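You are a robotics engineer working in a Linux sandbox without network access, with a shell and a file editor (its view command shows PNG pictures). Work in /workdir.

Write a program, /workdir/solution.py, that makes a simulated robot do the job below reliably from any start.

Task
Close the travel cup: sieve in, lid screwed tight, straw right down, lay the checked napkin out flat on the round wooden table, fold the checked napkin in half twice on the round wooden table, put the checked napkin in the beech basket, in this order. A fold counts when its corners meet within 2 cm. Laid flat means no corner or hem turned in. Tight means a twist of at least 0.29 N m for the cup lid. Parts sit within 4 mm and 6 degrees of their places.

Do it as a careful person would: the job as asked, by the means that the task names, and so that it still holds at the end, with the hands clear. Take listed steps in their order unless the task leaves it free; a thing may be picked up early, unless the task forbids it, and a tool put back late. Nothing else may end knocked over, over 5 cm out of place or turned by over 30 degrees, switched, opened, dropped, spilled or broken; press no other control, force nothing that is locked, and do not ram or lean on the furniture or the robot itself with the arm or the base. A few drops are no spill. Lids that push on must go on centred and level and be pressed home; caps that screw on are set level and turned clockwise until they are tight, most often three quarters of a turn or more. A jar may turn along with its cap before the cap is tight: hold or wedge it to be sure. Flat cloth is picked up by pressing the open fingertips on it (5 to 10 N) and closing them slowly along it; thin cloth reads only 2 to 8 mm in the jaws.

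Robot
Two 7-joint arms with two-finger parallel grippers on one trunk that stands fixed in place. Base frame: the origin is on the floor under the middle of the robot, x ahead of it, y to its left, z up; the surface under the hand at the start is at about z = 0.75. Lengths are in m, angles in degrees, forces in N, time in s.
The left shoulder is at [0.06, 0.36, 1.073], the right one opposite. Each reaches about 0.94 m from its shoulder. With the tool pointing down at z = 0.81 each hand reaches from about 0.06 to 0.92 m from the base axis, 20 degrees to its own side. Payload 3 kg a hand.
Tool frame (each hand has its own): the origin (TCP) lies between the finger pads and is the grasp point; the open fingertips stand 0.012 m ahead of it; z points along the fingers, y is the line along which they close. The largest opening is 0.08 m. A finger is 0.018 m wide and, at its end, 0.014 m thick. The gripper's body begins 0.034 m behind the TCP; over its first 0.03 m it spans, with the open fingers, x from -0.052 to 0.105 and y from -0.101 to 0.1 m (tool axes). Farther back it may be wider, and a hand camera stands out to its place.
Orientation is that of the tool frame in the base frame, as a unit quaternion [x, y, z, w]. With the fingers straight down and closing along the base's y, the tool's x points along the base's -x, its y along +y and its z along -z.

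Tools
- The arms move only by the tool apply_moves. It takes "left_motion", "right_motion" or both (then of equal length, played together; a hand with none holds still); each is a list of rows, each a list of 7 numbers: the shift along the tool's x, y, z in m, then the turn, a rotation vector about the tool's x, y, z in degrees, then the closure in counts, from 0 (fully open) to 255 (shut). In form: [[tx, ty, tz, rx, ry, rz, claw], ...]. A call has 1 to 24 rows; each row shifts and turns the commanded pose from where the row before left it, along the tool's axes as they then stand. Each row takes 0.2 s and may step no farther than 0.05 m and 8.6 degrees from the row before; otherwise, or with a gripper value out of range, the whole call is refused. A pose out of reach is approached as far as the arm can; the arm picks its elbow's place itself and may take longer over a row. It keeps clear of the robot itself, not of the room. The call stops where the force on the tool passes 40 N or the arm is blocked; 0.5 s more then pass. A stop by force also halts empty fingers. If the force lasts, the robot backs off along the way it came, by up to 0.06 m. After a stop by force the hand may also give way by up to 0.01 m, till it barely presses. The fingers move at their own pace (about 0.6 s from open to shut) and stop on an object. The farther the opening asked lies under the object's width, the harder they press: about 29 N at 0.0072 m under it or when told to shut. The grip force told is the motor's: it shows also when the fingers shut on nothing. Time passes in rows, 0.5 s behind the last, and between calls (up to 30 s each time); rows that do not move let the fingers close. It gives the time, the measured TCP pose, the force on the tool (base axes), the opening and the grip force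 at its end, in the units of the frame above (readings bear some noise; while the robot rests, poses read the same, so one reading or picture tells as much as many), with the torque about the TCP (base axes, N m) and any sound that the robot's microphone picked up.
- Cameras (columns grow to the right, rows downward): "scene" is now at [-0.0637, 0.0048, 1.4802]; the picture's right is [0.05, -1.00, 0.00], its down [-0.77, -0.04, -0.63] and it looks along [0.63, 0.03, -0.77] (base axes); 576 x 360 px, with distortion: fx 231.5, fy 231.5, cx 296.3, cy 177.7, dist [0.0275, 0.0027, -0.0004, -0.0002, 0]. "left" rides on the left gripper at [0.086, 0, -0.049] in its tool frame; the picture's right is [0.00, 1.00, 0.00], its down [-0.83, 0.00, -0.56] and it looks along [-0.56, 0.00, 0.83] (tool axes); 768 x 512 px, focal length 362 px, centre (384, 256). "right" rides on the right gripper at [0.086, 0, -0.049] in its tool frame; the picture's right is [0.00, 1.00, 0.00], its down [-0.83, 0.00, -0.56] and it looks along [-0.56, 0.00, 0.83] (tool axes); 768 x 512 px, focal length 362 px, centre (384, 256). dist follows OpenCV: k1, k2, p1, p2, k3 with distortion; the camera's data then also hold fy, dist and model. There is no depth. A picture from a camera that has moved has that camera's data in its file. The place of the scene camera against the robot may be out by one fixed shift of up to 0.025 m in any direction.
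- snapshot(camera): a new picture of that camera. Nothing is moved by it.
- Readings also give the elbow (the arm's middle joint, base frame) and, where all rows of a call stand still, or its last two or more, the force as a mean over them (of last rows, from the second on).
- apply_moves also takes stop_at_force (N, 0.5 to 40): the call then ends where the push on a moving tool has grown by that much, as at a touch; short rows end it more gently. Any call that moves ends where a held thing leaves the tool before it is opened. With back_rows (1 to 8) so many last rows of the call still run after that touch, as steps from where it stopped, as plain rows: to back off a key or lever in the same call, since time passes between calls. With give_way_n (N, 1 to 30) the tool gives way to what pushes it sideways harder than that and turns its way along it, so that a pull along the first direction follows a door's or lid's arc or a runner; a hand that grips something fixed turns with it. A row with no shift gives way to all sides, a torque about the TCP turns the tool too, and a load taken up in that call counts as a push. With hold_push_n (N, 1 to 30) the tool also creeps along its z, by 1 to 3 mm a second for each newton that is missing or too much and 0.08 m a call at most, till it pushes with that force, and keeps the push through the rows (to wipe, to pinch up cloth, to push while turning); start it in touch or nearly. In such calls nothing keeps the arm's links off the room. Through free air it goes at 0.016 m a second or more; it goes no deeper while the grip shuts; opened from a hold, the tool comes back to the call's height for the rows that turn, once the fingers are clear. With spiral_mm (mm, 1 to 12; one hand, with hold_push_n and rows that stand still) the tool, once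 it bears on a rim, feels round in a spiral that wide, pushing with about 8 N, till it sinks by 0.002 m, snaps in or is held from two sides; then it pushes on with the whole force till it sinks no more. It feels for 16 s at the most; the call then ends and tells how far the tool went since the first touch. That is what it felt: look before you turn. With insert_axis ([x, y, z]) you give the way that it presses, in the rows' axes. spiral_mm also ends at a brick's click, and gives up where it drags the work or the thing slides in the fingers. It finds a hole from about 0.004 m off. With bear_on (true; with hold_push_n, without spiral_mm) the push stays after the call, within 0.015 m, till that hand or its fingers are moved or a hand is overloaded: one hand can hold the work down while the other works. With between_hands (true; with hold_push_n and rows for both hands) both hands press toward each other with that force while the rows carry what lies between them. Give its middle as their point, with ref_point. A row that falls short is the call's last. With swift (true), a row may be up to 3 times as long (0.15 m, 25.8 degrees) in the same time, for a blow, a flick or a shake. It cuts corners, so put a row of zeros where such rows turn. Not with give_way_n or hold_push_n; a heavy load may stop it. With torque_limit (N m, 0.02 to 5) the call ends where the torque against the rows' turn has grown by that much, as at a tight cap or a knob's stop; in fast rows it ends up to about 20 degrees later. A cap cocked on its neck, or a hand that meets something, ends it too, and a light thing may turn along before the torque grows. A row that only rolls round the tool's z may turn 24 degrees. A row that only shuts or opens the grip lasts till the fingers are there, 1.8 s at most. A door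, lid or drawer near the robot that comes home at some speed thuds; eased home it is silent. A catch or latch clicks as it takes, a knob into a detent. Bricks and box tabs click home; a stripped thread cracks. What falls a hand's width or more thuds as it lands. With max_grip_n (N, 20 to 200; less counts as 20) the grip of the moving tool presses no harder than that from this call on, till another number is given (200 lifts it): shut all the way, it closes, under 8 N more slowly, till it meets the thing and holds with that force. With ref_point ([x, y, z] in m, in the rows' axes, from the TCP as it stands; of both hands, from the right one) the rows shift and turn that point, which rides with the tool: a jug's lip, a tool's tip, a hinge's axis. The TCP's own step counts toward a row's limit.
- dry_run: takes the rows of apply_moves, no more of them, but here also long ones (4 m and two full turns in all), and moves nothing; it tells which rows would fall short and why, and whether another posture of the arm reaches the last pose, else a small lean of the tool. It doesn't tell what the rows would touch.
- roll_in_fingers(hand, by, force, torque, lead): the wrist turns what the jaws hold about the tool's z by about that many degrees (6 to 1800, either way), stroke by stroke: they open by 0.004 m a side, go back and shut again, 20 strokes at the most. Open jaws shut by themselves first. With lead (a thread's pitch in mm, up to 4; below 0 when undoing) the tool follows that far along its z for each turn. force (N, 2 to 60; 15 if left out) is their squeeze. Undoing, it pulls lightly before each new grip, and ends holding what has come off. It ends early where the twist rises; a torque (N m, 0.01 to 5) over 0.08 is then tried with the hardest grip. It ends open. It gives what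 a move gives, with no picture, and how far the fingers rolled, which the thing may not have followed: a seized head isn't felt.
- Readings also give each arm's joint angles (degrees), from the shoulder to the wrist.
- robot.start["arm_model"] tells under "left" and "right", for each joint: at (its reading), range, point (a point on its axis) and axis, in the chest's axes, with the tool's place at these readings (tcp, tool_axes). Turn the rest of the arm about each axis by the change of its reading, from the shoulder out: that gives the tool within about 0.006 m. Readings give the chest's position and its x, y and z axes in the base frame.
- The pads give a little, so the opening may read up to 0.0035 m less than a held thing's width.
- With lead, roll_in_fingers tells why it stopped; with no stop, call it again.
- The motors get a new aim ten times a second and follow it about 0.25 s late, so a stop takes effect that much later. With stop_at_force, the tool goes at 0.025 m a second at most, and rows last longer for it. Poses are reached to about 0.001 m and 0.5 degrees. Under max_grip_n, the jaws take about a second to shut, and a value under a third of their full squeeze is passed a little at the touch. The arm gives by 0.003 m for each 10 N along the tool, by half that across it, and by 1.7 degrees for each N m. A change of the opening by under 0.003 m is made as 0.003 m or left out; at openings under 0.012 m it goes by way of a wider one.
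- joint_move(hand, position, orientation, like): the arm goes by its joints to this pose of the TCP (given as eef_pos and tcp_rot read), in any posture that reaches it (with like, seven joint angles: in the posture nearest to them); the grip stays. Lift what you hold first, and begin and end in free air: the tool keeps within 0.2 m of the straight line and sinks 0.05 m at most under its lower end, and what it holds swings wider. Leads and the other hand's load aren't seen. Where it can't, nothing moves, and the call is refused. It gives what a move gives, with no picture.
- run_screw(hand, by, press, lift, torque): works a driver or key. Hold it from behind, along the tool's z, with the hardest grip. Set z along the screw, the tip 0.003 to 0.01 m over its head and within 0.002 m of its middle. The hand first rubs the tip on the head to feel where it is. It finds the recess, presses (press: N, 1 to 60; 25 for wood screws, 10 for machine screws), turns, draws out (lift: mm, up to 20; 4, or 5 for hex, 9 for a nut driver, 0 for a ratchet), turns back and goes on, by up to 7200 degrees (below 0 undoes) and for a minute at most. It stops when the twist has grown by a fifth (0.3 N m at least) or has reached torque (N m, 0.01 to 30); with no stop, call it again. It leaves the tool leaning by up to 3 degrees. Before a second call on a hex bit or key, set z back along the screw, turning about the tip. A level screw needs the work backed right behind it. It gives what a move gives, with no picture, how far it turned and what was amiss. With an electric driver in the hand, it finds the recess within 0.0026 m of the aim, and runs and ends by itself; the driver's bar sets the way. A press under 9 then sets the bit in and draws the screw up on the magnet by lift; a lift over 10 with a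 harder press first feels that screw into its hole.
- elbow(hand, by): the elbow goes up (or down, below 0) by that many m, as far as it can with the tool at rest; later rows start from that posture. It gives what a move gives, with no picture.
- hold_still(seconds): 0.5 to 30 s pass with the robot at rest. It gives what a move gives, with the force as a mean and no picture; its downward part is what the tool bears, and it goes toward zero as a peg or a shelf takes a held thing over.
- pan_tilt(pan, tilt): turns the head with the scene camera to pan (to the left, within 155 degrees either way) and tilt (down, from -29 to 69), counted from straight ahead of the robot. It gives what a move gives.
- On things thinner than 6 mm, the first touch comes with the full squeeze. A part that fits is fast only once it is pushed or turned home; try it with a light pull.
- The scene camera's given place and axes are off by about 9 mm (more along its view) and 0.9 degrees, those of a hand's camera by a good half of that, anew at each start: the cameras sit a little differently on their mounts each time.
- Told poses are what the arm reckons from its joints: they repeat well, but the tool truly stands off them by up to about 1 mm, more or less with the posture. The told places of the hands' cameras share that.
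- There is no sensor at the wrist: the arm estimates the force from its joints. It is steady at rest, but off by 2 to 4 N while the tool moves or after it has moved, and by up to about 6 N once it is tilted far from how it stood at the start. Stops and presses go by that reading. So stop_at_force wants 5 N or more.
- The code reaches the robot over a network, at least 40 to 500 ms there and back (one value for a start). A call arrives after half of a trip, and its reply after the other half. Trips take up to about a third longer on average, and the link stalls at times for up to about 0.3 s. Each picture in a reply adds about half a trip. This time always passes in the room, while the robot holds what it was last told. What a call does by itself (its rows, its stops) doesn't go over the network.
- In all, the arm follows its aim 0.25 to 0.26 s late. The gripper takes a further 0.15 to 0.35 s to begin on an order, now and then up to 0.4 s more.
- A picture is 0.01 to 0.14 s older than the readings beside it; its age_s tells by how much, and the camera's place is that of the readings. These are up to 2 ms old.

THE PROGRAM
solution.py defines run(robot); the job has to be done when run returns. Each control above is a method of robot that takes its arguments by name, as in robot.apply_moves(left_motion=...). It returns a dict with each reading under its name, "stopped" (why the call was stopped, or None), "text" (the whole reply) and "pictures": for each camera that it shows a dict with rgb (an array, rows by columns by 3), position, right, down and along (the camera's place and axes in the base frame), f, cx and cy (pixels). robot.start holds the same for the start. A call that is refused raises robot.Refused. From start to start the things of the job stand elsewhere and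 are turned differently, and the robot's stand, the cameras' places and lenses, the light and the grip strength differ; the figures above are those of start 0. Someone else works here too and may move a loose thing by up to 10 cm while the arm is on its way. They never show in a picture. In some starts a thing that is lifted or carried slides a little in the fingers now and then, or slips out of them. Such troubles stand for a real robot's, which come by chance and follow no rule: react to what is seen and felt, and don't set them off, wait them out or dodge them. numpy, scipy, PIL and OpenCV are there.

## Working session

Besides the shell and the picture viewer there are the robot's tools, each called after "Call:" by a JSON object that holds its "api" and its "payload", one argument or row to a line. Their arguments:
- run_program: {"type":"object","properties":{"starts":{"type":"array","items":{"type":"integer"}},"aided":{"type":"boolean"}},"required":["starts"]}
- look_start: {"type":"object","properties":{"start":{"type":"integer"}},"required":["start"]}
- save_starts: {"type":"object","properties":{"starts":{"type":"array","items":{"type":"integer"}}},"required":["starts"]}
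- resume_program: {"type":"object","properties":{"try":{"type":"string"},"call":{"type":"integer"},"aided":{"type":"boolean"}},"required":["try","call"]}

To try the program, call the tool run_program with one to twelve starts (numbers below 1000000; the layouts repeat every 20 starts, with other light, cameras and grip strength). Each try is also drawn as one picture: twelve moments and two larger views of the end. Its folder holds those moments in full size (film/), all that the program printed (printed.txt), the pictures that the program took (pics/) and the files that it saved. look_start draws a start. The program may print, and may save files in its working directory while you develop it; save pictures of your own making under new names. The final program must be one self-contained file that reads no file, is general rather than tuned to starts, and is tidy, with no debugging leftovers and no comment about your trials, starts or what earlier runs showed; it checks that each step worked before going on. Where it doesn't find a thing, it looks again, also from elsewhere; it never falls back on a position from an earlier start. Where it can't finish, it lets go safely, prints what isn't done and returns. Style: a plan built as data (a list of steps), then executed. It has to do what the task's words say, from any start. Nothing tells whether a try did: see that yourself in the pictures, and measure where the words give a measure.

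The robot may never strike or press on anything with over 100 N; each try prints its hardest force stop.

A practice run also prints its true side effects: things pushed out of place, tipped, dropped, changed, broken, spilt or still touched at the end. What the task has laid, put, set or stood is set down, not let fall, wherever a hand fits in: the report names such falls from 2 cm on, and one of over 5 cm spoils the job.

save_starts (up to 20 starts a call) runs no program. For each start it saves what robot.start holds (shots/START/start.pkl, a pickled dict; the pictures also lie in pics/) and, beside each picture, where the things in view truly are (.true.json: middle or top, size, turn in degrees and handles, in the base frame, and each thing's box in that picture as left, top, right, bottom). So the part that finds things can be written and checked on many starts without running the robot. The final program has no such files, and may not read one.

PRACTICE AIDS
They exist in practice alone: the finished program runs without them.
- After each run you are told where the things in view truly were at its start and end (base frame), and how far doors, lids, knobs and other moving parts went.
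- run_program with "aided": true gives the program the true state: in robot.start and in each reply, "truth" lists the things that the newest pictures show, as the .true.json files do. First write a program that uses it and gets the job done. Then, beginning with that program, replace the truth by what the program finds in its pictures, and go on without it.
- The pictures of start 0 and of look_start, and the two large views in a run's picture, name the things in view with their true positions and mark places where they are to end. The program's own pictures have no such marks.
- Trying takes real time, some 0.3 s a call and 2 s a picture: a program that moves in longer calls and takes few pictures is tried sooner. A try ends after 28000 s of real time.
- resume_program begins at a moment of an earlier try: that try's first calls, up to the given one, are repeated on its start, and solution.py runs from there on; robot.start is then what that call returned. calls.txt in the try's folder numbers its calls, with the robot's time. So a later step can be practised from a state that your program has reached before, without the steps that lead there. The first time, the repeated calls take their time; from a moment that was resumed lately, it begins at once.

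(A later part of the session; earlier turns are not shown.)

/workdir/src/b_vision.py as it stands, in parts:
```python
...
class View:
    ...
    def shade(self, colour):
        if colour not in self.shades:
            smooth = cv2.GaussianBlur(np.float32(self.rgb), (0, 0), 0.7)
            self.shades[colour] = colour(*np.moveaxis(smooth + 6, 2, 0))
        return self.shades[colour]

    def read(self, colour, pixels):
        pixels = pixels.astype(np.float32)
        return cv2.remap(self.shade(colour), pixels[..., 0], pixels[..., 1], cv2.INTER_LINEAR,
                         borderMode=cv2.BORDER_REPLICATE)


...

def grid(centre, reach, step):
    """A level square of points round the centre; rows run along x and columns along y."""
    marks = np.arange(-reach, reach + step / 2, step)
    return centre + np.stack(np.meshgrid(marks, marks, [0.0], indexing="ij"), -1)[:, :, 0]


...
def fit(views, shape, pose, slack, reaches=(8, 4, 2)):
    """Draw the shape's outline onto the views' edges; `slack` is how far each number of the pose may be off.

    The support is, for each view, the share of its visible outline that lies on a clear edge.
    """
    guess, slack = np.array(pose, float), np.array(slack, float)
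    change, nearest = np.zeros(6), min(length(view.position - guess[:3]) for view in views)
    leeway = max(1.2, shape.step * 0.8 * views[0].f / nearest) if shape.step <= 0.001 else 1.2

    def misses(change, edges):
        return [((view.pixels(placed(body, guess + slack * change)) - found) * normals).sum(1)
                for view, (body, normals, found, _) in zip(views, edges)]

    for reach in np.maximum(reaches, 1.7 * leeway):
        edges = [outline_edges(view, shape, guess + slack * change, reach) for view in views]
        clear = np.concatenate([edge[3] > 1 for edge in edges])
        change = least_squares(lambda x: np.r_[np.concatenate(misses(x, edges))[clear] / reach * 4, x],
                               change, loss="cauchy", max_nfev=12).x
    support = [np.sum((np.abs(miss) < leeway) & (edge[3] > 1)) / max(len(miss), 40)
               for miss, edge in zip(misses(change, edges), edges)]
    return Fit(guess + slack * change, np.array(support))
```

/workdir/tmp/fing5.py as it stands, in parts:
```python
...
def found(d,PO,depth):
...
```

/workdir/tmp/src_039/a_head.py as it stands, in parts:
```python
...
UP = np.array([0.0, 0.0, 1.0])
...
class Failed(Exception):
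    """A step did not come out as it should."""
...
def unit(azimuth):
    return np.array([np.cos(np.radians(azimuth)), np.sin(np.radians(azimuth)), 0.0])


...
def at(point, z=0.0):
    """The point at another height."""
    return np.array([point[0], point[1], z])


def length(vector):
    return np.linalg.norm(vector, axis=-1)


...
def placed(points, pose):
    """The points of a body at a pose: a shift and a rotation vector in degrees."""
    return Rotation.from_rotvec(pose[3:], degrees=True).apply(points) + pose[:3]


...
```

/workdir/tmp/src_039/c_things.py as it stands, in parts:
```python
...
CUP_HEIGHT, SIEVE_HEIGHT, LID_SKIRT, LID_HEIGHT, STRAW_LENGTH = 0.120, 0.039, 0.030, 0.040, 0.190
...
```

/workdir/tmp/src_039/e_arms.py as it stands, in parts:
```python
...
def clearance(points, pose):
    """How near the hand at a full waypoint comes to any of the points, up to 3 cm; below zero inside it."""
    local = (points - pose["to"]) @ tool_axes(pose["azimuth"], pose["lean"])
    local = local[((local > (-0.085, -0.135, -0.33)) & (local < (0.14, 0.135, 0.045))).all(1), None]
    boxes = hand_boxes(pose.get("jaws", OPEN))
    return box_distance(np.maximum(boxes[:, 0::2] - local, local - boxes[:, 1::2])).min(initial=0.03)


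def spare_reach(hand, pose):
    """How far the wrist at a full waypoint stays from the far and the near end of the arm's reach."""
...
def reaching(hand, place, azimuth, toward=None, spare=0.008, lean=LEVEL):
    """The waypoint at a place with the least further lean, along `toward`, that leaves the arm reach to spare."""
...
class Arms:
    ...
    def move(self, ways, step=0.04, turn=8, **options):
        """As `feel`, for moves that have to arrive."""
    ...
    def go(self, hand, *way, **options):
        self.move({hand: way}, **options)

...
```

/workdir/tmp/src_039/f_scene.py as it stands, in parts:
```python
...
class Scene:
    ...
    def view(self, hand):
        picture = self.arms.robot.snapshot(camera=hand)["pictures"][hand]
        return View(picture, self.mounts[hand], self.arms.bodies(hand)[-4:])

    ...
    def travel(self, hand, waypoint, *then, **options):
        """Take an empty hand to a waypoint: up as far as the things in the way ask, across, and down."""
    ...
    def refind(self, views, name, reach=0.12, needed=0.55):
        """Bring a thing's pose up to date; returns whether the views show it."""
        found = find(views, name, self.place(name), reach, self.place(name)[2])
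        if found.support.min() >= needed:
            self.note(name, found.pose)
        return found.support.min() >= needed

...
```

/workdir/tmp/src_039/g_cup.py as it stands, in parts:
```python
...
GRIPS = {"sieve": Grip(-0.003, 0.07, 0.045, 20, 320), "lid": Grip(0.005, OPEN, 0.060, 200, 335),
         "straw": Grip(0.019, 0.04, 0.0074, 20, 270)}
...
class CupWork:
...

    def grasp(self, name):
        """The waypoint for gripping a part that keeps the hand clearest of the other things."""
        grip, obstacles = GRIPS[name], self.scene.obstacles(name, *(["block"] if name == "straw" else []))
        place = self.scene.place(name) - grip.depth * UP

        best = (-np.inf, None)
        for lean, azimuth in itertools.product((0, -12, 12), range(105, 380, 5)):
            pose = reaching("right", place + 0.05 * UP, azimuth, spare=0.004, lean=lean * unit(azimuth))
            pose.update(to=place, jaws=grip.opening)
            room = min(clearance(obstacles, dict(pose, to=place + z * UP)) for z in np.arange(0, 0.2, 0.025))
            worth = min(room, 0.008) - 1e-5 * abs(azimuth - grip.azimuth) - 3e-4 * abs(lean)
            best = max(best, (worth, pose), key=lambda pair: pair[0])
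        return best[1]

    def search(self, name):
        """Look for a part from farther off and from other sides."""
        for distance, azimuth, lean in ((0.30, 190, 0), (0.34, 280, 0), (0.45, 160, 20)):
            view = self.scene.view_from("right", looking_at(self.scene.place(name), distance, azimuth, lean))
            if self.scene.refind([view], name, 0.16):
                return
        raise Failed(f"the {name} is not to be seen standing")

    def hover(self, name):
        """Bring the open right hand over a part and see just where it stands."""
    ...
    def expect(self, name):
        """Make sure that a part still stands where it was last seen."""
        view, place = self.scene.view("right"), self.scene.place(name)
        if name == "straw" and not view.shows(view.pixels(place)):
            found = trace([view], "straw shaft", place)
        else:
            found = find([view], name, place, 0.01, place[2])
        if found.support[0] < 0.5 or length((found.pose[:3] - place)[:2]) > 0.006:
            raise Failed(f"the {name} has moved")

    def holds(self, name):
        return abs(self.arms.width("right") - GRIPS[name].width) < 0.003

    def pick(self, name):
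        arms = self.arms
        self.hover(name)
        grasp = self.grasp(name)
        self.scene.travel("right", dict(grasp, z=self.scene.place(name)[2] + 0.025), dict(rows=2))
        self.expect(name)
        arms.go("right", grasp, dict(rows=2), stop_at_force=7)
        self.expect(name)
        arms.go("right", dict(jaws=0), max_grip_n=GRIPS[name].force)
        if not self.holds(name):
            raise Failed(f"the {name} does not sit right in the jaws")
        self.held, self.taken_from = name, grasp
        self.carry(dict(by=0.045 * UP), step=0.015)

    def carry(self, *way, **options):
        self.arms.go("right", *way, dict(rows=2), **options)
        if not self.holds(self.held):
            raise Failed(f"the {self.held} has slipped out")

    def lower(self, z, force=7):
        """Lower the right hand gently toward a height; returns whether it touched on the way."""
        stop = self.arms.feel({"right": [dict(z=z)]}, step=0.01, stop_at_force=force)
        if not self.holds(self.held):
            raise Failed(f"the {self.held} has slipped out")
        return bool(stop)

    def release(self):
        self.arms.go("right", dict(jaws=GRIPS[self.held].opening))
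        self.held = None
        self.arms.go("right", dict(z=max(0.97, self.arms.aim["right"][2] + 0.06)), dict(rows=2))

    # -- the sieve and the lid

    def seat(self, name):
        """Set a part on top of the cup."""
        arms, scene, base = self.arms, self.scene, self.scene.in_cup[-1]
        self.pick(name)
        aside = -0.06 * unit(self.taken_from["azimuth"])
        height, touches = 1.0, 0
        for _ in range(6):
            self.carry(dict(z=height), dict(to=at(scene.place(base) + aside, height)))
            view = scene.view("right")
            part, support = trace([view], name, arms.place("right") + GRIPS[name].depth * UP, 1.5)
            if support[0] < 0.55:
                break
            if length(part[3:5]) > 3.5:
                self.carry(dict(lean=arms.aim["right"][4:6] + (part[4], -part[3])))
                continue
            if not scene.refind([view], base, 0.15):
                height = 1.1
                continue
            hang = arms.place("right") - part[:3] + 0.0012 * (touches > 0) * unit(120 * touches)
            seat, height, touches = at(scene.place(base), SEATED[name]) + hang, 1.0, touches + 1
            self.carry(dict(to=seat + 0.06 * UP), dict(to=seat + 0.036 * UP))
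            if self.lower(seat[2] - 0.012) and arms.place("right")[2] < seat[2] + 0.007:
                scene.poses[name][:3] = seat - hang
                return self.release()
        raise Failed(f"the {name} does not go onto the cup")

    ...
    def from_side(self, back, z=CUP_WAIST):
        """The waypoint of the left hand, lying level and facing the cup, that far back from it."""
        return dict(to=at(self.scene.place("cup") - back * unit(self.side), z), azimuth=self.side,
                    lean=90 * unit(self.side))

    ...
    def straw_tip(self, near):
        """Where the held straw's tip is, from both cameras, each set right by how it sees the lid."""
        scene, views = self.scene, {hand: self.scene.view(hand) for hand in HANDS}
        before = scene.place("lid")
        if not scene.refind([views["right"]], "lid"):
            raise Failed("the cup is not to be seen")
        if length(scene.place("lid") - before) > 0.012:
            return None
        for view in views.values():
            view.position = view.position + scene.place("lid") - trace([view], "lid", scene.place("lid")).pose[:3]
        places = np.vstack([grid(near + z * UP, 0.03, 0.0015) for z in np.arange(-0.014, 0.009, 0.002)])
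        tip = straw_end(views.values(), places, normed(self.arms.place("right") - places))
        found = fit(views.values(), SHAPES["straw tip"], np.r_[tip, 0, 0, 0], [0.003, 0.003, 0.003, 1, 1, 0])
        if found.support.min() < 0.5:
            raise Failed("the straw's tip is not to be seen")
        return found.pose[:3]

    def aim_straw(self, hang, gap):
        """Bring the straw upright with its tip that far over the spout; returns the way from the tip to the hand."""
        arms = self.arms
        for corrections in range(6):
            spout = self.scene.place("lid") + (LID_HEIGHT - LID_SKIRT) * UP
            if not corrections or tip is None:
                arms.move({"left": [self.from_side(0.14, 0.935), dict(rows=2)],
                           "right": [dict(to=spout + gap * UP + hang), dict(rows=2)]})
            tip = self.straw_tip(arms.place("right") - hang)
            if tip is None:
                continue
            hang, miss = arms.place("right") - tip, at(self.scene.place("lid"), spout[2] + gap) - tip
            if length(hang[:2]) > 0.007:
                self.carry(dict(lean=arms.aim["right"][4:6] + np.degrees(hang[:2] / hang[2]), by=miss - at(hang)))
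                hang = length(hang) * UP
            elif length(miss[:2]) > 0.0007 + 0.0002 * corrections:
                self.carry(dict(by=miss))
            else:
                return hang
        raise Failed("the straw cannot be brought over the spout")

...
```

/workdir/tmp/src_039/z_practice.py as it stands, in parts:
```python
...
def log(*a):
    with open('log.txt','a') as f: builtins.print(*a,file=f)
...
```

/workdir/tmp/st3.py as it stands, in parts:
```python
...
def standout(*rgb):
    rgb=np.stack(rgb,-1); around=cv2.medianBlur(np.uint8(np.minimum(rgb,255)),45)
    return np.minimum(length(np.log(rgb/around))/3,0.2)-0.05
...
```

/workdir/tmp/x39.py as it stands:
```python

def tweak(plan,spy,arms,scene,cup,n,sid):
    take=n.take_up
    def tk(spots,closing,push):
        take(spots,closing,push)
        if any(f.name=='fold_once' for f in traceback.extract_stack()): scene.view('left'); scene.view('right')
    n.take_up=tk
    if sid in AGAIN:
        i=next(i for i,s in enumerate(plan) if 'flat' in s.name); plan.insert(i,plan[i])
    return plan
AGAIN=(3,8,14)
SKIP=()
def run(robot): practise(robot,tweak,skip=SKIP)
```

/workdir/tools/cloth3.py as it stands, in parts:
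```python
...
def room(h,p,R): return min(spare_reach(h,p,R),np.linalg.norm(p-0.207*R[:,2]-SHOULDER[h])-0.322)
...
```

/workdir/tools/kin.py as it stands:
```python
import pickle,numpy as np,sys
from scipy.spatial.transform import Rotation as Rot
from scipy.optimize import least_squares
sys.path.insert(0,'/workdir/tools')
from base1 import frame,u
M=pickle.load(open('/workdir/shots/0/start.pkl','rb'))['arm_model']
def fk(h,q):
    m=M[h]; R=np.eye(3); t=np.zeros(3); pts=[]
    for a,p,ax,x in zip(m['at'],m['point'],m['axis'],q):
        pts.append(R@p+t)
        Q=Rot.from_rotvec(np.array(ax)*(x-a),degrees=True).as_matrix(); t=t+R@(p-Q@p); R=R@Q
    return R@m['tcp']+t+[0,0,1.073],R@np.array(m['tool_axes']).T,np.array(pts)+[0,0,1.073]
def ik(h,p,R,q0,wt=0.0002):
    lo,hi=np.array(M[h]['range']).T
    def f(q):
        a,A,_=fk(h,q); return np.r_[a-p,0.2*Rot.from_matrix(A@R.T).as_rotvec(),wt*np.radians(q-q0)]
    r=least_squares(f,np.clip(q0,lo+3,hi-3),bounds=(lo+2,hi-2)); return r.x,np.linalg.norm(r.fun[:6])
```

```bash
cd /workdir; cat tmp/st3.py; echo ------; cat tmp/st1.py | head -40; echo -----; cat tmp/f1a.py; echo ----; cat tmp/chk1.py; echo ---; cat tools/smoke.py | head -80
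```

```text
exec(open('/workdir/tmp/chk1.py').read().split("def one(d)")[0])
def pairs(runs):
    for d in sorted(sum([glob.glob(f'/workdir/runs/{r}_start*') for r in runs],[])):
        f=sorted(glob.glob(d+'/state_straw*'))
        if not f: continue
        st=pickle.load(open(f[0],'rb')); S=[s for s in snaps(d) if s['tag'].startswith('straw_tip')]
        for a,b in zip(S[::2],S[1::2]): yield d,st,a,b
def mkview(s,M):
    v,J=view_of(s,M); v.fingers=list(fingers(s,s['cam'])); return v
def thing(s,n): return next((x for x in s['truth'] if x['name'].split()[-1]==n),None)
def standout(*rgb):
    rgb=np.stack(rgb,-1); around=cv2.medianBlur(np.uint8(np.minimum(rgb,255)),45)
    return np.minimum(length(np.log(rgb/around))/3,0.2)-0.05
if __name__=='__main__':
  for d,st,a,b in pairs(['039']):
    M=st['scene']['mounts']; V={s['cam']:mkview(s,M) for s in(a,b)}; lid=st['scene']['poses']['lid'][:3]; hand=np.array(b['right_eef_pos'])
    f=find([V['right']],'lid',lid,.12,lid[2]); lid=f.pose[:3]; sh=[]
    for v in V.values():
        t=trace([v],'lid',lid); v.position=v.position+lid-t.pose[:3]; sh.append((R(lid-t.pose[:3]),round(t.support[0],2)))
    V['left'].shades[orange]=V['left'].shade(standout)
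    c=np.array(thing(b,'straw')['centre']); near=hand-.171*UP
    places=np.vstack([grid(near+z*UP,.03,.0015) for z in np.arange(-.014,.009,.002)])
    tip=straw_end(V.values(),places,normed(hand-places)); fo=fit(V.values(),SHAPES['straw tip'],np.r_[tip,0,0,0],[.003,.003,.003,1,1,0])
    true=c+.095*normed(c-hand); L=np.array(thing(b,'lid')['centre'])
    print(d[-7:],a['call'],'tip-true',R(tip-true),'fit rel',np.round(1000*(fo.pose[:3]-lid-(true-L)),1)[:2],R(fo.pose[2]-true[2]),np.round(fo.support,2),thing(b,'straw')['tilt'])
------
exec(open('/workdir/tmp/chk1.py').read().split("def one(d)")[0])
def pairs(runs):
    for d in sorted(sum([glob.glob(f'/workdir/runs/{r}_start*') for r in runs],[])):
        f=sorted(glob.glob(d+'/state_straw*'))
        if not f: continue
        st=pickle.load(open(f[0],'rb')); S=[s for s in snaps(d) if s['tag'].startswith('straw_tip')]
        for a,b in zip(S[::2],S[1::2]): yield d,st,a,b
def mkview(s,M):
    v,J=view_of(s,M); v.fingers=list(fingers(s,s['cam'])); return v
def thing(s,n): return next((x for x in s['truth'] if x['name'].split()[-1]==n),None)
if __name__=='__main__':
  for d,st,a,b in pairs(['039']):
    M=st['scene']['mounts']; V={s['cam']:mkview(s,M) for s in(a,b)}; lid=st['scene']['poses']['lid'][:3]; hand=np.array(b['right_eef_pos'])
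    f=find([V['right']],'lid',lid,.12,lid[2]); lid=f.pose[:3]; sh=[]
    for v in V.values():
        t=trace([v],'lid',lid); v.position=v.position+lid-t.pose[:3]; sh.append((R(lid-t.pose[:3]),round(t.support[0],2)))
    c=np.array(thing(b,'straw')['centre']); near=hand-.171*UP
    places=np.vstack([grid(near+z*UP,.03,.0015) for z in np.arange(-.014,.009,.002)])
    tip=straw_end(V.values(),places,normed(hand-places)); fo=fit(V.values(),SHAPES['straw tip'],np.r_[tip,0,0,0],[.003,.003,.003,1,1,0])
    true=c+.095*normed(c-hand); L=np.array(thing(b,'lid')['centre'])
    print(d[-7:],a['call'],sh,'tip-true',R(tip-true),'fit rel',R(fo.pose[:3]-lid-(true-L)-(0,0,0))[:2],R(fo.pose[2]-true[2]),np.round(fo.support,2),thing(b,'straw')['tilt'])
-----
import sys,glob,json,re; sys.path.insert(0,'/workdir/tools')
import numpy as np; from snaps import snaps
T=lambda s:np.array(next((x for x in s['truth'] if 'napkin' in x['name']),{'own_corners':np.full((4,3),np.nan)})['own_corners'])
R=lambda v:str(np.nan_to_num(np.round(1000*np.array(v)),nan=999).astype(int).tolist()).replace(' ','')
for k in '10 14 8 3 0 5 1 2 4 6 9 15'.split():
    d=f'/workdir/runs/{sys.argv[1]}_start{k}'; S=snaps(d); i=next(i for i,s in enumerate(S) if s['tag'].startswith('tk<fold_once')); a=T(S[i-1]); b=T(S[i]); 
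    if np.isnan(b).any(): b=T(S[i+1])
    c=T(next(s for s in S if 'strip_hems' in s['tag'])); s=S[i]
    print(f'{k:>2} moved x',R((b-a)[:,0]),'y',R((b-a)[:,1]),'z',R(b[:,2]-.751),'w',R([10*s['left_width'],10*s['right_width']]),'| F1',R((c[3]-c[0])[:2]),R((c[2]-c[1])[:2]),R(c[:,2]-.751))
----
import sys,re; exec(open('/workdir/tmp/phase.py').read().split("if __name__")[0])
from multiprocessing import Pool
def fingers(s,hand):
    corners=[list(itertools.product(*box.reshape(3,2))) for box in hand_boxes(s[hand+'_width'])]
    return (np.array(s[hand+'_eef_pos'])+np.array(corners)@Rotation.from_quat(s[hand+'_tcp_rot']).as_matrix().T)[-4:]
T=lambda s:np.array(next(x for x in s['truth'] if 'napkin' in x['name'])['own_corners'])
def nap(d,s,z,colour=pale):
    st=pickle.load(open(sorted(glob.glob(d+'/state_once*'))[0],'rb')); sc=Scene(None); sc.__dict__.update(st['scene'])
    v,J=view_of(s,sc.mounts); v.fingers=list(fingers(s,s['cam'])); return Napkin(v,T(s).mean(0),sc.bodies().values() if colour is pale else (),z,colour),st
R=lambda v:np.round(1000*np.array(v)).astype(int).tolist()
def one(d):
    try:
        S=snaps(d); out=d[-11:]
        s=[s for s in S if 'is_flat' in s['tag']][-1]; n,st=nap(d,s,.751); az=st['napkin']['azimuth']; q=n.quad(az); t=T(s)
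        x=next(x for x in s['truth'] if 'napkin' in x['name'])
        out+=f" flat {x['lies_open']} top{x['top_z']} gaps{R([length(n.outline-c).min() for c in q])} sides{R(length(q-np.roll(q,-1,0)))} true{R(length(t-np.roll(t,-1,0)))} z{R(t[:,2]-.751)}"
        s=[s for s in S if 'is_folded_once' in s['tag'] or 'strip_hems' in s['tag']][0]; n,st=nap(d,s,.752); q=n.quad(az); t=T(s)
        left=heading(q[0]-q[1]); H=n.hems(q[0],(left+90,left+180),(True,True))+n.hems(q[1],(left+90,left),(True,False))
        out+=f" | F1 {R((t[3]-t[0])[:2])}{R((t[2]-t[1])[:2])} len{R(length(q-np.roll(q,-1,0))[[3,1]])} h{R([h.short for h in H])}"
    except Exception as e: out+=' '+repr(e)[:40]
    return out.replace(', ',',')
if __name__=='__main__':
    with Pool(8) as p: print('\n'.join(p.map(one,sorted(sum([glob.glob(f'/workdir/runs/{r}_start*') for r in sys.argv[1:]],[])))))
---
"""smoke test: kinematic fake robot with a flat rendered table; napkin state from the calling step"""
import sys,os,pickle,json,traceback,time; sys.path.insert(0,'/workdir/tools')
import numpy as np,cv2
from fake import Fake; from vis import load; from snaps import snaps
from scipy.spatial.transform import Rotation as Rot
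os.makedirs('/workdir/tmp/dry',exist_ok=True); os.chdir('/workdir/tmp/dry'); os.system('rm -f log.txt snaps.jsonl')
G={}; exec(compile(open('/workdir/solution.py').read(),'solution.py','exec'),G)
k=int(sys.argv[1]); O=np.r_[G['SHIFT'][k],0]; S=snaps(f'/workdir/runs/032_start{k}')
mount=pickle.load(open('/workdir/tmp/cal021b.pkl','rb'))
real=lambda cam,tag:[load(s['file']) for s in S if s['cam']==cam and s['tag']==tag]
class F(Fake):
    near={}; rect=None; draped=1e9
    def __init__(s,k):
        super().__init__(k); s.worst=1
    def apply_moves(s,**kw):
        for h in('left','right'):
            if h+'_motion' in kw:
                p=np.array(s.st[h+'_eef_pos']); R=Rot.from_quat(s.st[h+'_tcp_rot'])
                for r in kw[h+'_motion']:
                    p=p+R.apply(r[:3]); R=R*Rot.from_rotvec(r[3:6],degrees=True); f=R.as_matrix()[:,2]; w=p-0.207*f-G['SHOULDER'][h]
                    sp=min(0.719-np.hypot(w@f,np.linalg.norm(np.cross(w,f))-0.088),np.hypot(w@f,np.linalg.norm(np.cross(w,f))-0.088)-0.21)
                    if sp<0.0: print('\nREACH',h,round(sp,3),np.round(p-O,3),[x.name for x in traceback.extract_stack()[-8:-1]]); break
                    sc=G.get('SC')
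                    if sc and 'block' in sc.poses and (step:=[x.name for x in traceback.extract_stack()]) :
                        q=((sc.obstacles()-p)@R.as_matrix())[:,None]; B=G['hand_boxes'](0.08*(1-r[6]/255)); c=np.linalg.norm(np.maximum(np.maximum(B[:,0::2]-q,q-B[:,1::2]),0),axis=2).min()
                        key=h[0]+':'+'<'.join(x for x in step[::-1] if x not in('apply_moves','call','feel','move','go','each','practise','run','<module>','sl','dr','do','execute'))
                        if c<min(0.014,s.near.get(key,(1,))[0]): s.near[key]=(round(float(c),4),G['mm'](p-O))
        return super().apply_moves(**kw)
    def joint_move(s,**k): s.st[k['hand']+'_eef_pos']=np.array(k['position']); s.st[k['hand']+'_tcp_rot']=np.array(k['orientation']); return dict(s.st)
    def snapshot(s,camera):
        names=[f.name for f in traceback.extract_stack()]; fr={f.f_code.co_name:f for f,_ in traceback.walk_stack(None)}
        if camera=='scene': return dict(pictures={camera:load(f'/workdir/shots/{k}/pics/000_scene.png')})
        if 'survey' in names: return dict(pictures={camera:s.q[camera].pop(0)})
        if 'flatten' in names and s.st['time']<s.draped: return dict(pictures={camera:real('right','')[0 if 'look' in names else -1]})
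        n=G['NW']
        if 'flatten' in names: s.rect=(n.lane(-0.02),.33,.33,0)
        if 'is_flat' in names: s.rect=(n.lane(0),.33,.33,0)
        if 'fold_once' in names: s.rect=(n.lane(-fr['fold_once'].f_locals['back']),.33,.33,0)
        if 'strip_hems' in names: s.rect=(n.scene.napkin_place if s.rect[1]>.2 else s.rect[0],.168,.33,0)
        if 'fold_twice' in names and 'look' in names and 'packet' not in names: s.rect=(s.slid,.33,.168,n.fold_azimuth)
        if 'see_far_corners' in names and s.rect[1]>.2: s.rect=(n.scene.napkin_place+0.0825*G['unit'](n.fold_azimuth),.165,.165,n.fold_azimuth)
        if n.floor>.75: s.rect=(n.scene.place('basket'),.165,.165,n.fold_azimuth)
        p=np.array(s.st[camera+'_eef_pos']); R=Rot.from_quat(s.st[camera+'_tcp_rot']).as_matrix()
        c=dict(position=p+R@[0.086,0,-0.049],right=R[:,1],down=R@[-0.827,0,-0.5622],along=R@[-0.5622,0,0.827],f=362.5,cx=384.,cy=256.,rgb=np.zeros((512,768,3)))
        v=G['View'](c,n.scene.mounts[camera]); px=np.stack(np.meshgrid(np.arange(768.),np.arange(512.)),-1); im=np.zeros((512,768,3),np.uint8)+np.uint8([180,115,85])
        P=v.points(px,.751)-s.rect[0]; a=P@G['unit'](s.rect[3])+s.rect[1]/2; b=P@G['unit'](s.rect[3]+90)+s.rect[2]/2; m=(a>0)&(a<s.rect[1])&(b>0)&(b<s.rect[2])
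        im[m]=(215,220,205); im[m&(a%.033<.0225)&(b%.033<.0225)]=(85,160,100)
        P=np.abs(v.points(px,.788)-O-(.651,-.656,0)); im[(P[...,0]<.116)&(P[...,1]<.116)&~m]=(200,140,70); c["rgb"]=im; cv2.imwrite("last.png",im[:,:,::-1])
        return dict(pictures={camera:c})
f=F(k); slide=G['NapkinWork'].slide
def sl(self,*a): slide(self,*a); f.slid=G['at'](self.arms.place('right'),.751)
G['NapkinWork'].slide=sl; drape=G['NapkinWork'].drape
def dr(self): drape(self); f.draped=0
G['NapkinWork'].drape=dr
bodies=G['Arms'].bodies; view=G['Scene'].view
def vw(self,hand):
    v=view(self,hand); G['SC']=self
    if 'block' in self.poses:
        for n,z in(('sieve',.889),('lid',.893),('straw',.948)): self.poses[n][:3]=G['at'](self.place('cup'),z)
    if np.linalg.norm(v.position-self.arms.place(hand)-self.arms.axes(hand)@[0.086,0,-0.049])>0.018: v.fingers=[]
    return v
G['Scene'].view=vw
init=G['NapkinWork'].__init__
def ini(self,*a): init(self,*a); G['NW']=self
G['NapkinWork'].__init__=ini; tc=G['Napkin'].top_corner; cnt=[0]
def top(self,tip,inward,w):
    tc(self,tip,inward,w); cnt[0]+=1; big=cnt[0]%12; return tip+(.02 if big<5 else .004)*G['unit'](inward[0])+(.012 if big<7 else .002)*G['unit'](inward[1]),.9
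G['Napkin'].top_corner=top
import glob
def survey(self):
    self.__dict__.update(pickle.load(open(glob.glob(f'/workdir/runs/032_start{k}/state_flat_*.pkl')[0],'rb'))['scene']); self.travel('left',G['PARK']['left'])
G['Scene'].survey=survey
def flatten(self): self.choose_lane(); f.draped=0; self.look()
G['NapkinWork'].flatten=flatten
G['SKIP']=G.get('SKIP') or ('sieve','lid','straw'); t=time.time(); G['run'](f); print('\nrobot time',round(f.st['time']),'cpu',round(time.time()-t))
for k_,v_ in f.near.items(): print('NEAR',k_,v_)
if len(sys.argv)>2: n=G['NW']; print(n.seen.quad(0)-O,n.seen.whole,n.seen.checks,{k:np.round(v[:3]-O,3) for k,v in n.scene.poses.items()})
```

```bash
cd /workdir; cat tools/smoke_cup.py
```

```text
"""cup steps on the kinematic fake with stubbed perception"""
import sys,os,traceback,time; sys.path.insert(0,'/workdir/tools')
import numpy as np; from fake import Fake
from scipy.spatial.transform import Rotation as Rot
import kin
os.chdir('/workdir/tmp/dry'); G={}; exec(compile(open('/workdir/solution.py').read(),'solution.py','exec'),G); globals().update({k:v for k,v in G.items() if not k.startswith('__')})
k=int(sys.argv[1]); O=np.r_[SHIFT[k],0]
class F(Fake):
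    turned=0
    def apply_moves(s,**kw):
        r=super().apply_moves(**kw); fr={f.f_code.co_name:f for f,_ in traceback.walk_stack(sys._getframe())}; r['stopped']=None
        if r['right_width']<0.003: s.st['right_width']=r['right_width']=GRIPS[cup.held or fr.get('pick',fr.get('screw_lid')).f_locals.get('name','lid')].width
        if r['left_width']<0.003: s.st['left_width']=r['left_width']=.052
        if 'lower' in fr and fr['lower'].f_locals['force']>5:
            z=SEATED[cup.held]-GRIPS[cup.held].depth
            if r['right_eef_pos'][2]<z: s.st['right_eef_pos'][2]=z; r['stopped']='touch'
        if 'torque_limit' in kw:
            s.turned+=1
            if s.turned>4: r['stopped']='torque'; s.st['right_ft_torque']=[0,0,1.2]
        for h in HANDS:
            if h+'_motion' in kw:
                p=np.array(r[h+'_eef_pos']); R=Rot.from_quat(r[h+'_tcp_rot']).as_matrix(); print(h[0],mm(p-O),'f',np.round(R[:,2],2),'az',round(heading(R[:,0])),'w',round(r[h+'_width'],3),list(fr)[3:6]) if len(sys.argv)>2 else 0
                if h=='left':
                    q0=np.array(s.q); 
                    for t in range(3): q0,e=kin.ik(h,p,R,q0)
                    s.q=q0; print('  left ik',round(e,4),np.round(q0).astype(int),'elbow',np.round(kin.fk(h,q0)[2][3],2))
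        return r
f=F(k); f.q=f.start['left_joint angles']; arms=Arms(f); scene=Scene(arms); cup=CupWork(arms,scene)
for n,p in dict(cup=(.611,-.141),sieve=(.708,-.143),lid=(.611,-.054),straw=(.711,-.056),tray=(.656,-.101),basket=(.651,-.656),table=(.833,-.381)).items(): scene.note(n,np.r_[at(p,STANDING[n])+O,0,0,0])
class V: position=np.zeros(3)
G['Scene'].view=lambda s,h:V(); G['Scene'].refind=lambda *a,**k:True
G['trace']=lambda v,n,p,t=0:Fit(np.r_[p,0,0,0],np.ones(1)); G['find']=lambda v,n,p,r,z:Fit(np.r_[p,0,0,0],np.ones(1))
G['straw_end']=lambda v,p,i:arms.place('right')-.171*UP+(0.002,0,0); G['fit']=lambda v,s,p,sl:Fit(p,np.ones(2))
scene.travel('left',PARK['left']); t=time.time()
print(execute(make_plan(scene,cup,NapkinWork(arms,scene))[1:5],(Failed,)),f.st['time'],time.time()-t)
```

```bash
cd /workdir; python3 - <<'E'
import re
p='src/b_vision.py'; s=open(p).read()
s=s.replace('''def grid(centre, reach, step):''','''def standout(*rgb):
    rgb = np.stack(rgb, -1)
    around = cv2.medianBlur(np.uint8(np.minimum(rgb, 255)), 45)
    return np.minimum(length(np.log(rgb / around)) / 3, 0.2) - 0.05


def grid(centre, reach, step):''')
open(p,'w').write(s)

p='src/g_cup.py'; s=open(p).read()
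a=s.index('    def grasp(self, name):'); b=s.index('    def search(self, name):')
s=s[:a]+'''    def room(self, name, grasp):
        """How near the hand comes to the other things on its way down to a grasp."""
        obstacles = self.scene.obstacles(name, *(["block"] if name == "straw" else []))
        return min(clearance(obstacles, dict(grasp, to=grasp["to"] + z * UP)) for z in np.arange(0, 0.2, 0.025))

    def grasp(self, name, leans=(0, -12, 12)):
        """The waypoint for gripping a part that keeps the hand clearest of the other things.

        The hand leans only about the line along which it closes, so that the part stays upright.
        """
        grip, grasps = GRIPS[name], []
        place = self.scene.place(name) - grip.depth * UP
        for lean, azimuth in itertools.product(leans, range(105, 380, 5)):
            pose = reaching("right", place + 0.05 * UP, azimuth, unit(azimuth), 0.004, lean * unit(azimuth))
            if length(pose["lean"]) <= max(leans) and spare_reach("right", pose) >= 0.004:
                grasps.append(dict(pose, to=place, jaws=grip.opening))
        if not grasps:
            raise Failed(f"the {name} is out of reach")
        return max(grasps, key=lambda grasp: min(self.room(name, grasp), 0.008) - 2e-4 * length(grasp["lean"])
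                   - 1e-5 * abs(grasp["azimuth"] - grip.azimuth))

'''+s[b:]
s=s.replace('''        if found.support[0] < 0.5 or length''','''        if found.support[0] < (0.33 if name == "lid" else 0.5) or length''')
a=s.index('    def pick(self, name):'); b=s.index('    def carry(self, *way')
s=s[:a]+'''    def pick(self, name):
        self.hover(name)
        grasp = self.grasp(name)
        if self.room(name, grasp) < 0.002:
            self.make_room(name)
            self.hover(name)
            grasp = self.grasp(name)
        self.take(name, grasp)

    def make_room(self, name):
        """Take a part out from between the others with a leaning hand and set it down where it stands freest."""
        scene, grasp = self.scene, self.grasp(name, range(-24, 51, 6))
        others = scene.obstacles(name, "tray")[:, :2]
        spots = placed(grid(np.zeros(3), 0.048, 0.016).reshape(-1, 3), scene.poses["tray"])
        poses = [dict(grasp, to=at(spot, grasp["to"][2])) for spot in spots]
        goal = max(poses, key=lambda pose: 10 * min(self.room(name, pose), spare_reach("right", pose) - 0.01, 0.008)
                   + length(others - pose["to"][:2]).min())
        self.take(name, grasp)
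        self.carry(dict(z=1.0), dict(to=at(goal["to"], 1.0)), dict(z=goal["to"][2] + 0.025))
        self.lower(goal["to"][2] - 0.003)
        scene.poses[name][:2] = goal["to"][:2]
        self.release()

    def take(self, name, grasp):
        arms = self.arms
        if self.room(name, grasp) < -0.002:
            raise Failed(f"there is no room for the hand round the {name}")
        self.scene.travel("right", dict(grasp, z=self.scene.place(name)[2] + 0.025), dict(rows=2))
        self.expect(name)
        arms.go("right", grasp, dict(rows=2), stop_at_force=7)
        self.expect(name)
        arms.go("right", dict(jaws=0), max_grip_n=GRIPS[name].force)
        if not self.holds(name):
            raise Failed(f"the {name} does not sit right in the jaws")
        self.held, self.taken_from = name, grasp
        self.carry(dict(by=0.045 * UP), step=0.015)

'''+s[b:]
s=s.replace('''        for _ in range(6):
            self.carry(dict(z=height)''','''        for _ in range(8):
            self.carry(dict(z=height)''')
s=s.replace('''            if support[0] < 0.55:
                break
            if length(part[3:5]) > 3.5:
                self.carry(dict(lean=arms.aim["right"][4:6] + (part[4], -part[3])))
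                continue
            if not scene.refind([view], base, 0.15):
                height = 1.1
                continue
''','''            if support[0] < 0.5 or not scene.refind([view], base, 0.15):
                height = 1.1 if height < 1.05 else 1.02
                continue
            if length(part[3:5]) > 3.5:
                self.carry(dict(lean=arms.aim["right"][4:6] + (part[4], -part[3])))
                continue
''')
s=s.replace('''        """Where the held straw's tip is, from both cameras, each set right by how it sees the lid."""''','''        """Where the held straw's tip is, if both cameras show it; each is set right by how it sees the lid."""''')
s=s.replace('''        places = np.vstack([grid(near + z * UP, 0.03''','''        views["left"].shades[orange] = views["left"].shade(standout)  # from the side, a glint can take its colour away
        places = np.vstack([grid(near + z * UP, 0.03''')
s=s.replace('''        if found.support.min() < 0.5:
            raise Failed("the straw's tip is not to be seen")
        return found.pose[:3]
''','''        return found.pose[:3] if found.support.min() >= 0.5 else None
''')
s=s.replace('''        arms = self.arms
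        for corrections in range(6):
            spout = self.scene.place("lid") + (LID_HEIGHT - LID_SKIRT) * UP
            if not corrections or tip is None:
                arms.move({"left": [self.from_side(0.14, 0.935), dict(rows=2)],
                           "right": [dict(to=spout + gap * UP + hang), dict(rows=2)]})
''','''        arms, tip = self.arms, None
        for looks in range(8):
            spout = self.scene.place("lid") + (LID_HEIGHT - LID_SKIRT) * UP
            if tip is None:
                arms.move({"left": [self.from_side(0.14 + 0.015 * (looks % 2), 0.935 - 0.015 * (looks % 3)), dict(rows=2)],
                           "right": [dict(to=spout + gap * UP + hang), dict(rows=2)]})
''')
s=s.replace("0.0007 + 0.0002 * corrections","0.0007 + 0.00015 * looks")
open(p,'w').write(s)
E
python3 tmp/st3.py 2>&1 | tail -40; cat tools/dev.py
```

```text
Traceback (most recent call last):
  File "/workdir/tmp/st3.py", line 23, in <module>
    tip=straw_end(V.values(),places,normed(hand-places)); fo=fit(V.values(),SHAPES['straw tip'],np.r_[tip,0,0,0],[.003,.003,.003,1,1,0])
                                                             ~~~^^^^^^^^^^^^^^^^^^^^^^^^^^^^^^^^^^^^^^^^^^^^^^^^^^^^^^^^^^^^^^^^^^^^^^^^
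  File "<string>", line 338, in fit
TypeError: 'dict_values' object is not subscriptable
import sys,glob,json,pickle,time; sys.path.insert(0,'/workdir/tools')
import cv2,numpy as np
from vis import load; from snaps import snaps,thing; from montage import montage
for _f in sorted(glob.glob('/workdir/src/[a-y]_*.py')): exec(compile(open(_f).read(),_f,'exec'))
np.set_printoptions(precision=4,suppress=True,linewidth=170)
SHIFT={**dict.fromkeys((0,2,3,6,8,14,16),(0,0)),1:(.05,.1),7:(.05,.1),4:(0,.05),11:(0,.05),5:(.05,-.05),**dict.fromkeys((9,12,13,17,18,19),(.05,.05)),10:(-.1,.1),15:(.1,0)}
def org(k): return np.r_[SHIFT[k%20],0.]
K21=(0,1,2,3,4,5,6,8,9,10,14,15)
def mm(v,n=1): return str(np.round(np.array(v,float)*1000,n).tolist() if n else np.round(np.array(v,float)*1000).astype(int).tolist()).replace(' ','')
def draw(view,shape,pose,im=None,col=(0,0,255)):
    if im is None: im=view.rgb[:,:,::-1].astype(np.uint8).copy()
    b,_=hull(shape.points,view.pixels(placed(shape.points,pose)),120)
    for p in view.pixels(placed(b,pose)):
        if view.shows(p): im[int(round(p[1])),int(round(p[0]))]=col
    return im
```

```bash
cd /workdir; python3 - <<'E'
p='src/b_vision.py'; s=open(p).read()
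s=s.replace('''    change, nearest = np.zeros(6), min(length(view.position - guess[:3]) for view in views)
    leeway = max(1.2, shape.step * 0.8 * views[0].f / nearest) if shape.step <= 0.001 else 1.2
''','''    change, scale = np.zeros(6), max(view.f / length(view.position - guess[:3]) for view in views)
    leeway = max(1.2, 0.8 * min(shape.step, 0.001) * scale)
''')
open(p,'w').write(s)
E
python3 tmp/st3.py 2>&1 | tail -40; tools/build.sh tmp/x39.py; for k in 1 15 10; do python3 tools/smoke_cup.py $k | grep -v 'left ik' | tail -3; done
```

```text
_start0 136 tip-true [1, 0, -1] fit rel [-0.6  0.9] 3 [0.88 0.88] 0
_start0 151 tip-true [0, -1, -5] fit rel [ 1.1 -0.2] 3 [0.88 0.89] 1
_start0 166 tip-true [2, 0, -4] fit rel [-0.2  0.6] 2 [0.88 0.89] 0
_start1 121 tip-true [-4, -4, 3] fit rel [-1.2 -0.7] 2 [0.89 0.86] 3
start10 138 tip-true [1, -2, -2] fit rel [-0.6 -1. ] 2 [0.89 0.9 ] 0
start10 141 tip-true [-3, -4, 0] fit rel [-1.2 -1.4] 2 [0.89 0.89] 0
start10 144 tip-true [3, -1, -2] fit rel [ 0.1 -0.9] 2 [0.89 0.88] 0
start14 117 tip-true [4, -6, 7] fit rel [ 1.4 -0.6] 3 [0.89 0.88] 0
start14 120 tip-true [-4, -2, 9] fit rel [-0.5 -0.4] 5 [0.89 0.84] 0
start15 171 tip-true [-1, -4, 1] fit rel [-2.3 -0.2] 1 [0.9  0.84] 6
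start15 174 tip-true [3, 0, -5] fit rel [0.8 1.2] 2 [0.88 0.88] 6
start15 177 tip-true [4, -5, 8] fit rel [0.6 0.8] 4 [0.89 0.84] 1
_start2 169 tip-true [-3, -4, 5] fit rel [ 0.2 -1.7] 5 [0.89 0.88] 0
_start2 172 tip-true [2, -3, 6] fit rel [1.3 0.4] 4 [0.89 0.88] 0
_start3 129 tip-true [1, -6, 8] fit rel [-0.5 -1.4] 3 [0.88 0.84] 0
_start3 132 tip-true [3, 0, -2] fit rel [-0.3 -1.2] 3 [0.89 0.84] 0
_start4 185 tip-true [-3, -2, 7] fit rel [-0.9  0.1] 6 [0.89 0.83] 0
_start4 200 tip-true [-2, -3, 14] fit rel [0.2 1.6] -1 [0.91 0.75] 0
_start4 203 tip-true [0, -3, 10] fit rel [0.5 1.2] 5 [0.88 0.86] 0
_start4 218 tip-true [-1, -1, 6] fit rel [ 1.  -0.8] 6 [0.88 0.86] 0
_start6 121 tip-true [3, -1, -2] fit rel [ 0.2 -0.3] 2 [0.88 0.86] 0
_start9 114 tip-true [-2, -3, 3] fit rel [1.1 0.4] 3 [0.89 0.88] 0
_start9 117 tip-true [-3, -5, 8] fit rel [ 0.1 -0.7] 4 [0.91 0.85] 0
1976 solution.pyTraceback (most recent call last):
  File "/workdir/tools/smoke_cup.py", line 35, in <module>
    print(execute(make_plan(scene,cup,NapkinWork(arms,scene))[1:5],(Failed,)),f.st['time'],time.time()-t)
          ~~~~~~~^^^^^^^^^^^^^^^^^^^^^^^^^^^^^^^^^^^^^^^^^^^^^^^^^^^^^^^^^^^^
  File "solution.py", line 1874, in execute
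    step.do()
    ~~~~~~~^^
  File "solution.py", line 1186, in insert_straw
    self.pick("straw")
    ~~~~~~~~~^^^^^^^^^
  File "solution.py", line 993, in pick
    self.take(name, grasp)
    ~~~~~~~~~^^^^^^^^^^^^^
  File "solution.py", line 1014, in take
    self.expect(name)
    ~~~~~~~~~~~^^^^^^
  File "solution.py", line 976, in expect
    if name == "straw" and not view.shows(view.pixels(place)):
                               ^^^^^^^^^^
AttributeError: 'V' object has no attribute 'shows'
Traceback (most recent call last):
  File "/workdir/tools/smoke_cup.py", line 35, in <module>
    print(execute(make_plan(scene,cup,NapkinWork(arms,scene))[1:5],(Failed,)),f.st['time'],time.time()-t)
          ~~~~~~~^^^^^^^^^^^^^^^^^^^^^^^^^^^^^^^^^^^^^^^^^^^^^^^^^^^^^^^^^^^^
  File "solution.py", line 1874, in execute
    step.do()
    ~~~~~~~^^
  File "solution.py", line 1186, in insert_straw
    self.pick("straw")
    ~~~~~~~~~^^^^^^^^^
  File "solution.py", line 993, in pick
    self.take(name, grasp)
    ~~~~~~~~~^^^^^^^^^^^^^
  File "solution.py", line 1014, in take
    self.expect(name)
    ~~~~~~~~~~~^^^^^^
  File "solution.py", line 976, in expect
    if name == "straw" and not view.shows(view.pixels(place)):
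                               ^^^^^^^^^^
AttributeError: 'V' object has no attribute 'shows'
Traceback (most recent call last):
  File "/workdir/tools/smoke_cup.py", line 35, in <module>
    print(execute(make_plan(scene,cup,NapkinWork(arms,scene))[1:5],(Failed,)),f.st['time'],time.time()-t)
          ~~~~~~~^^^^^^^^^^^^^^^^^^^^^^^^^^^^^^^^^^^^^^^^^^^^^^^^^^^^^^^^^^^^
  File "solution.py", line 1874, in execute
    step.do()
    ~~~~~~~^^
  File "solution.py", line 1186, in insert_straw
    self.pick("straw")
    ~~~~~~~~~^^^^^^^^^
  File "solution.py", line 993, in pick
    self.take(name, grasp)
    ~~~~~~~~~^^^^^^^^^^^^^
  File "solution.py", line 1014, in take
    self.expect(name)
    ~~~~~~~~~~~^^^^^^
  File "solution.py", line 976, in expect
    if name == "straw" and not view.shows(view.pixels(place)):
                               ^^^^^^^^^^
AttributeError: 'V' object has no attribute 'shows'
```

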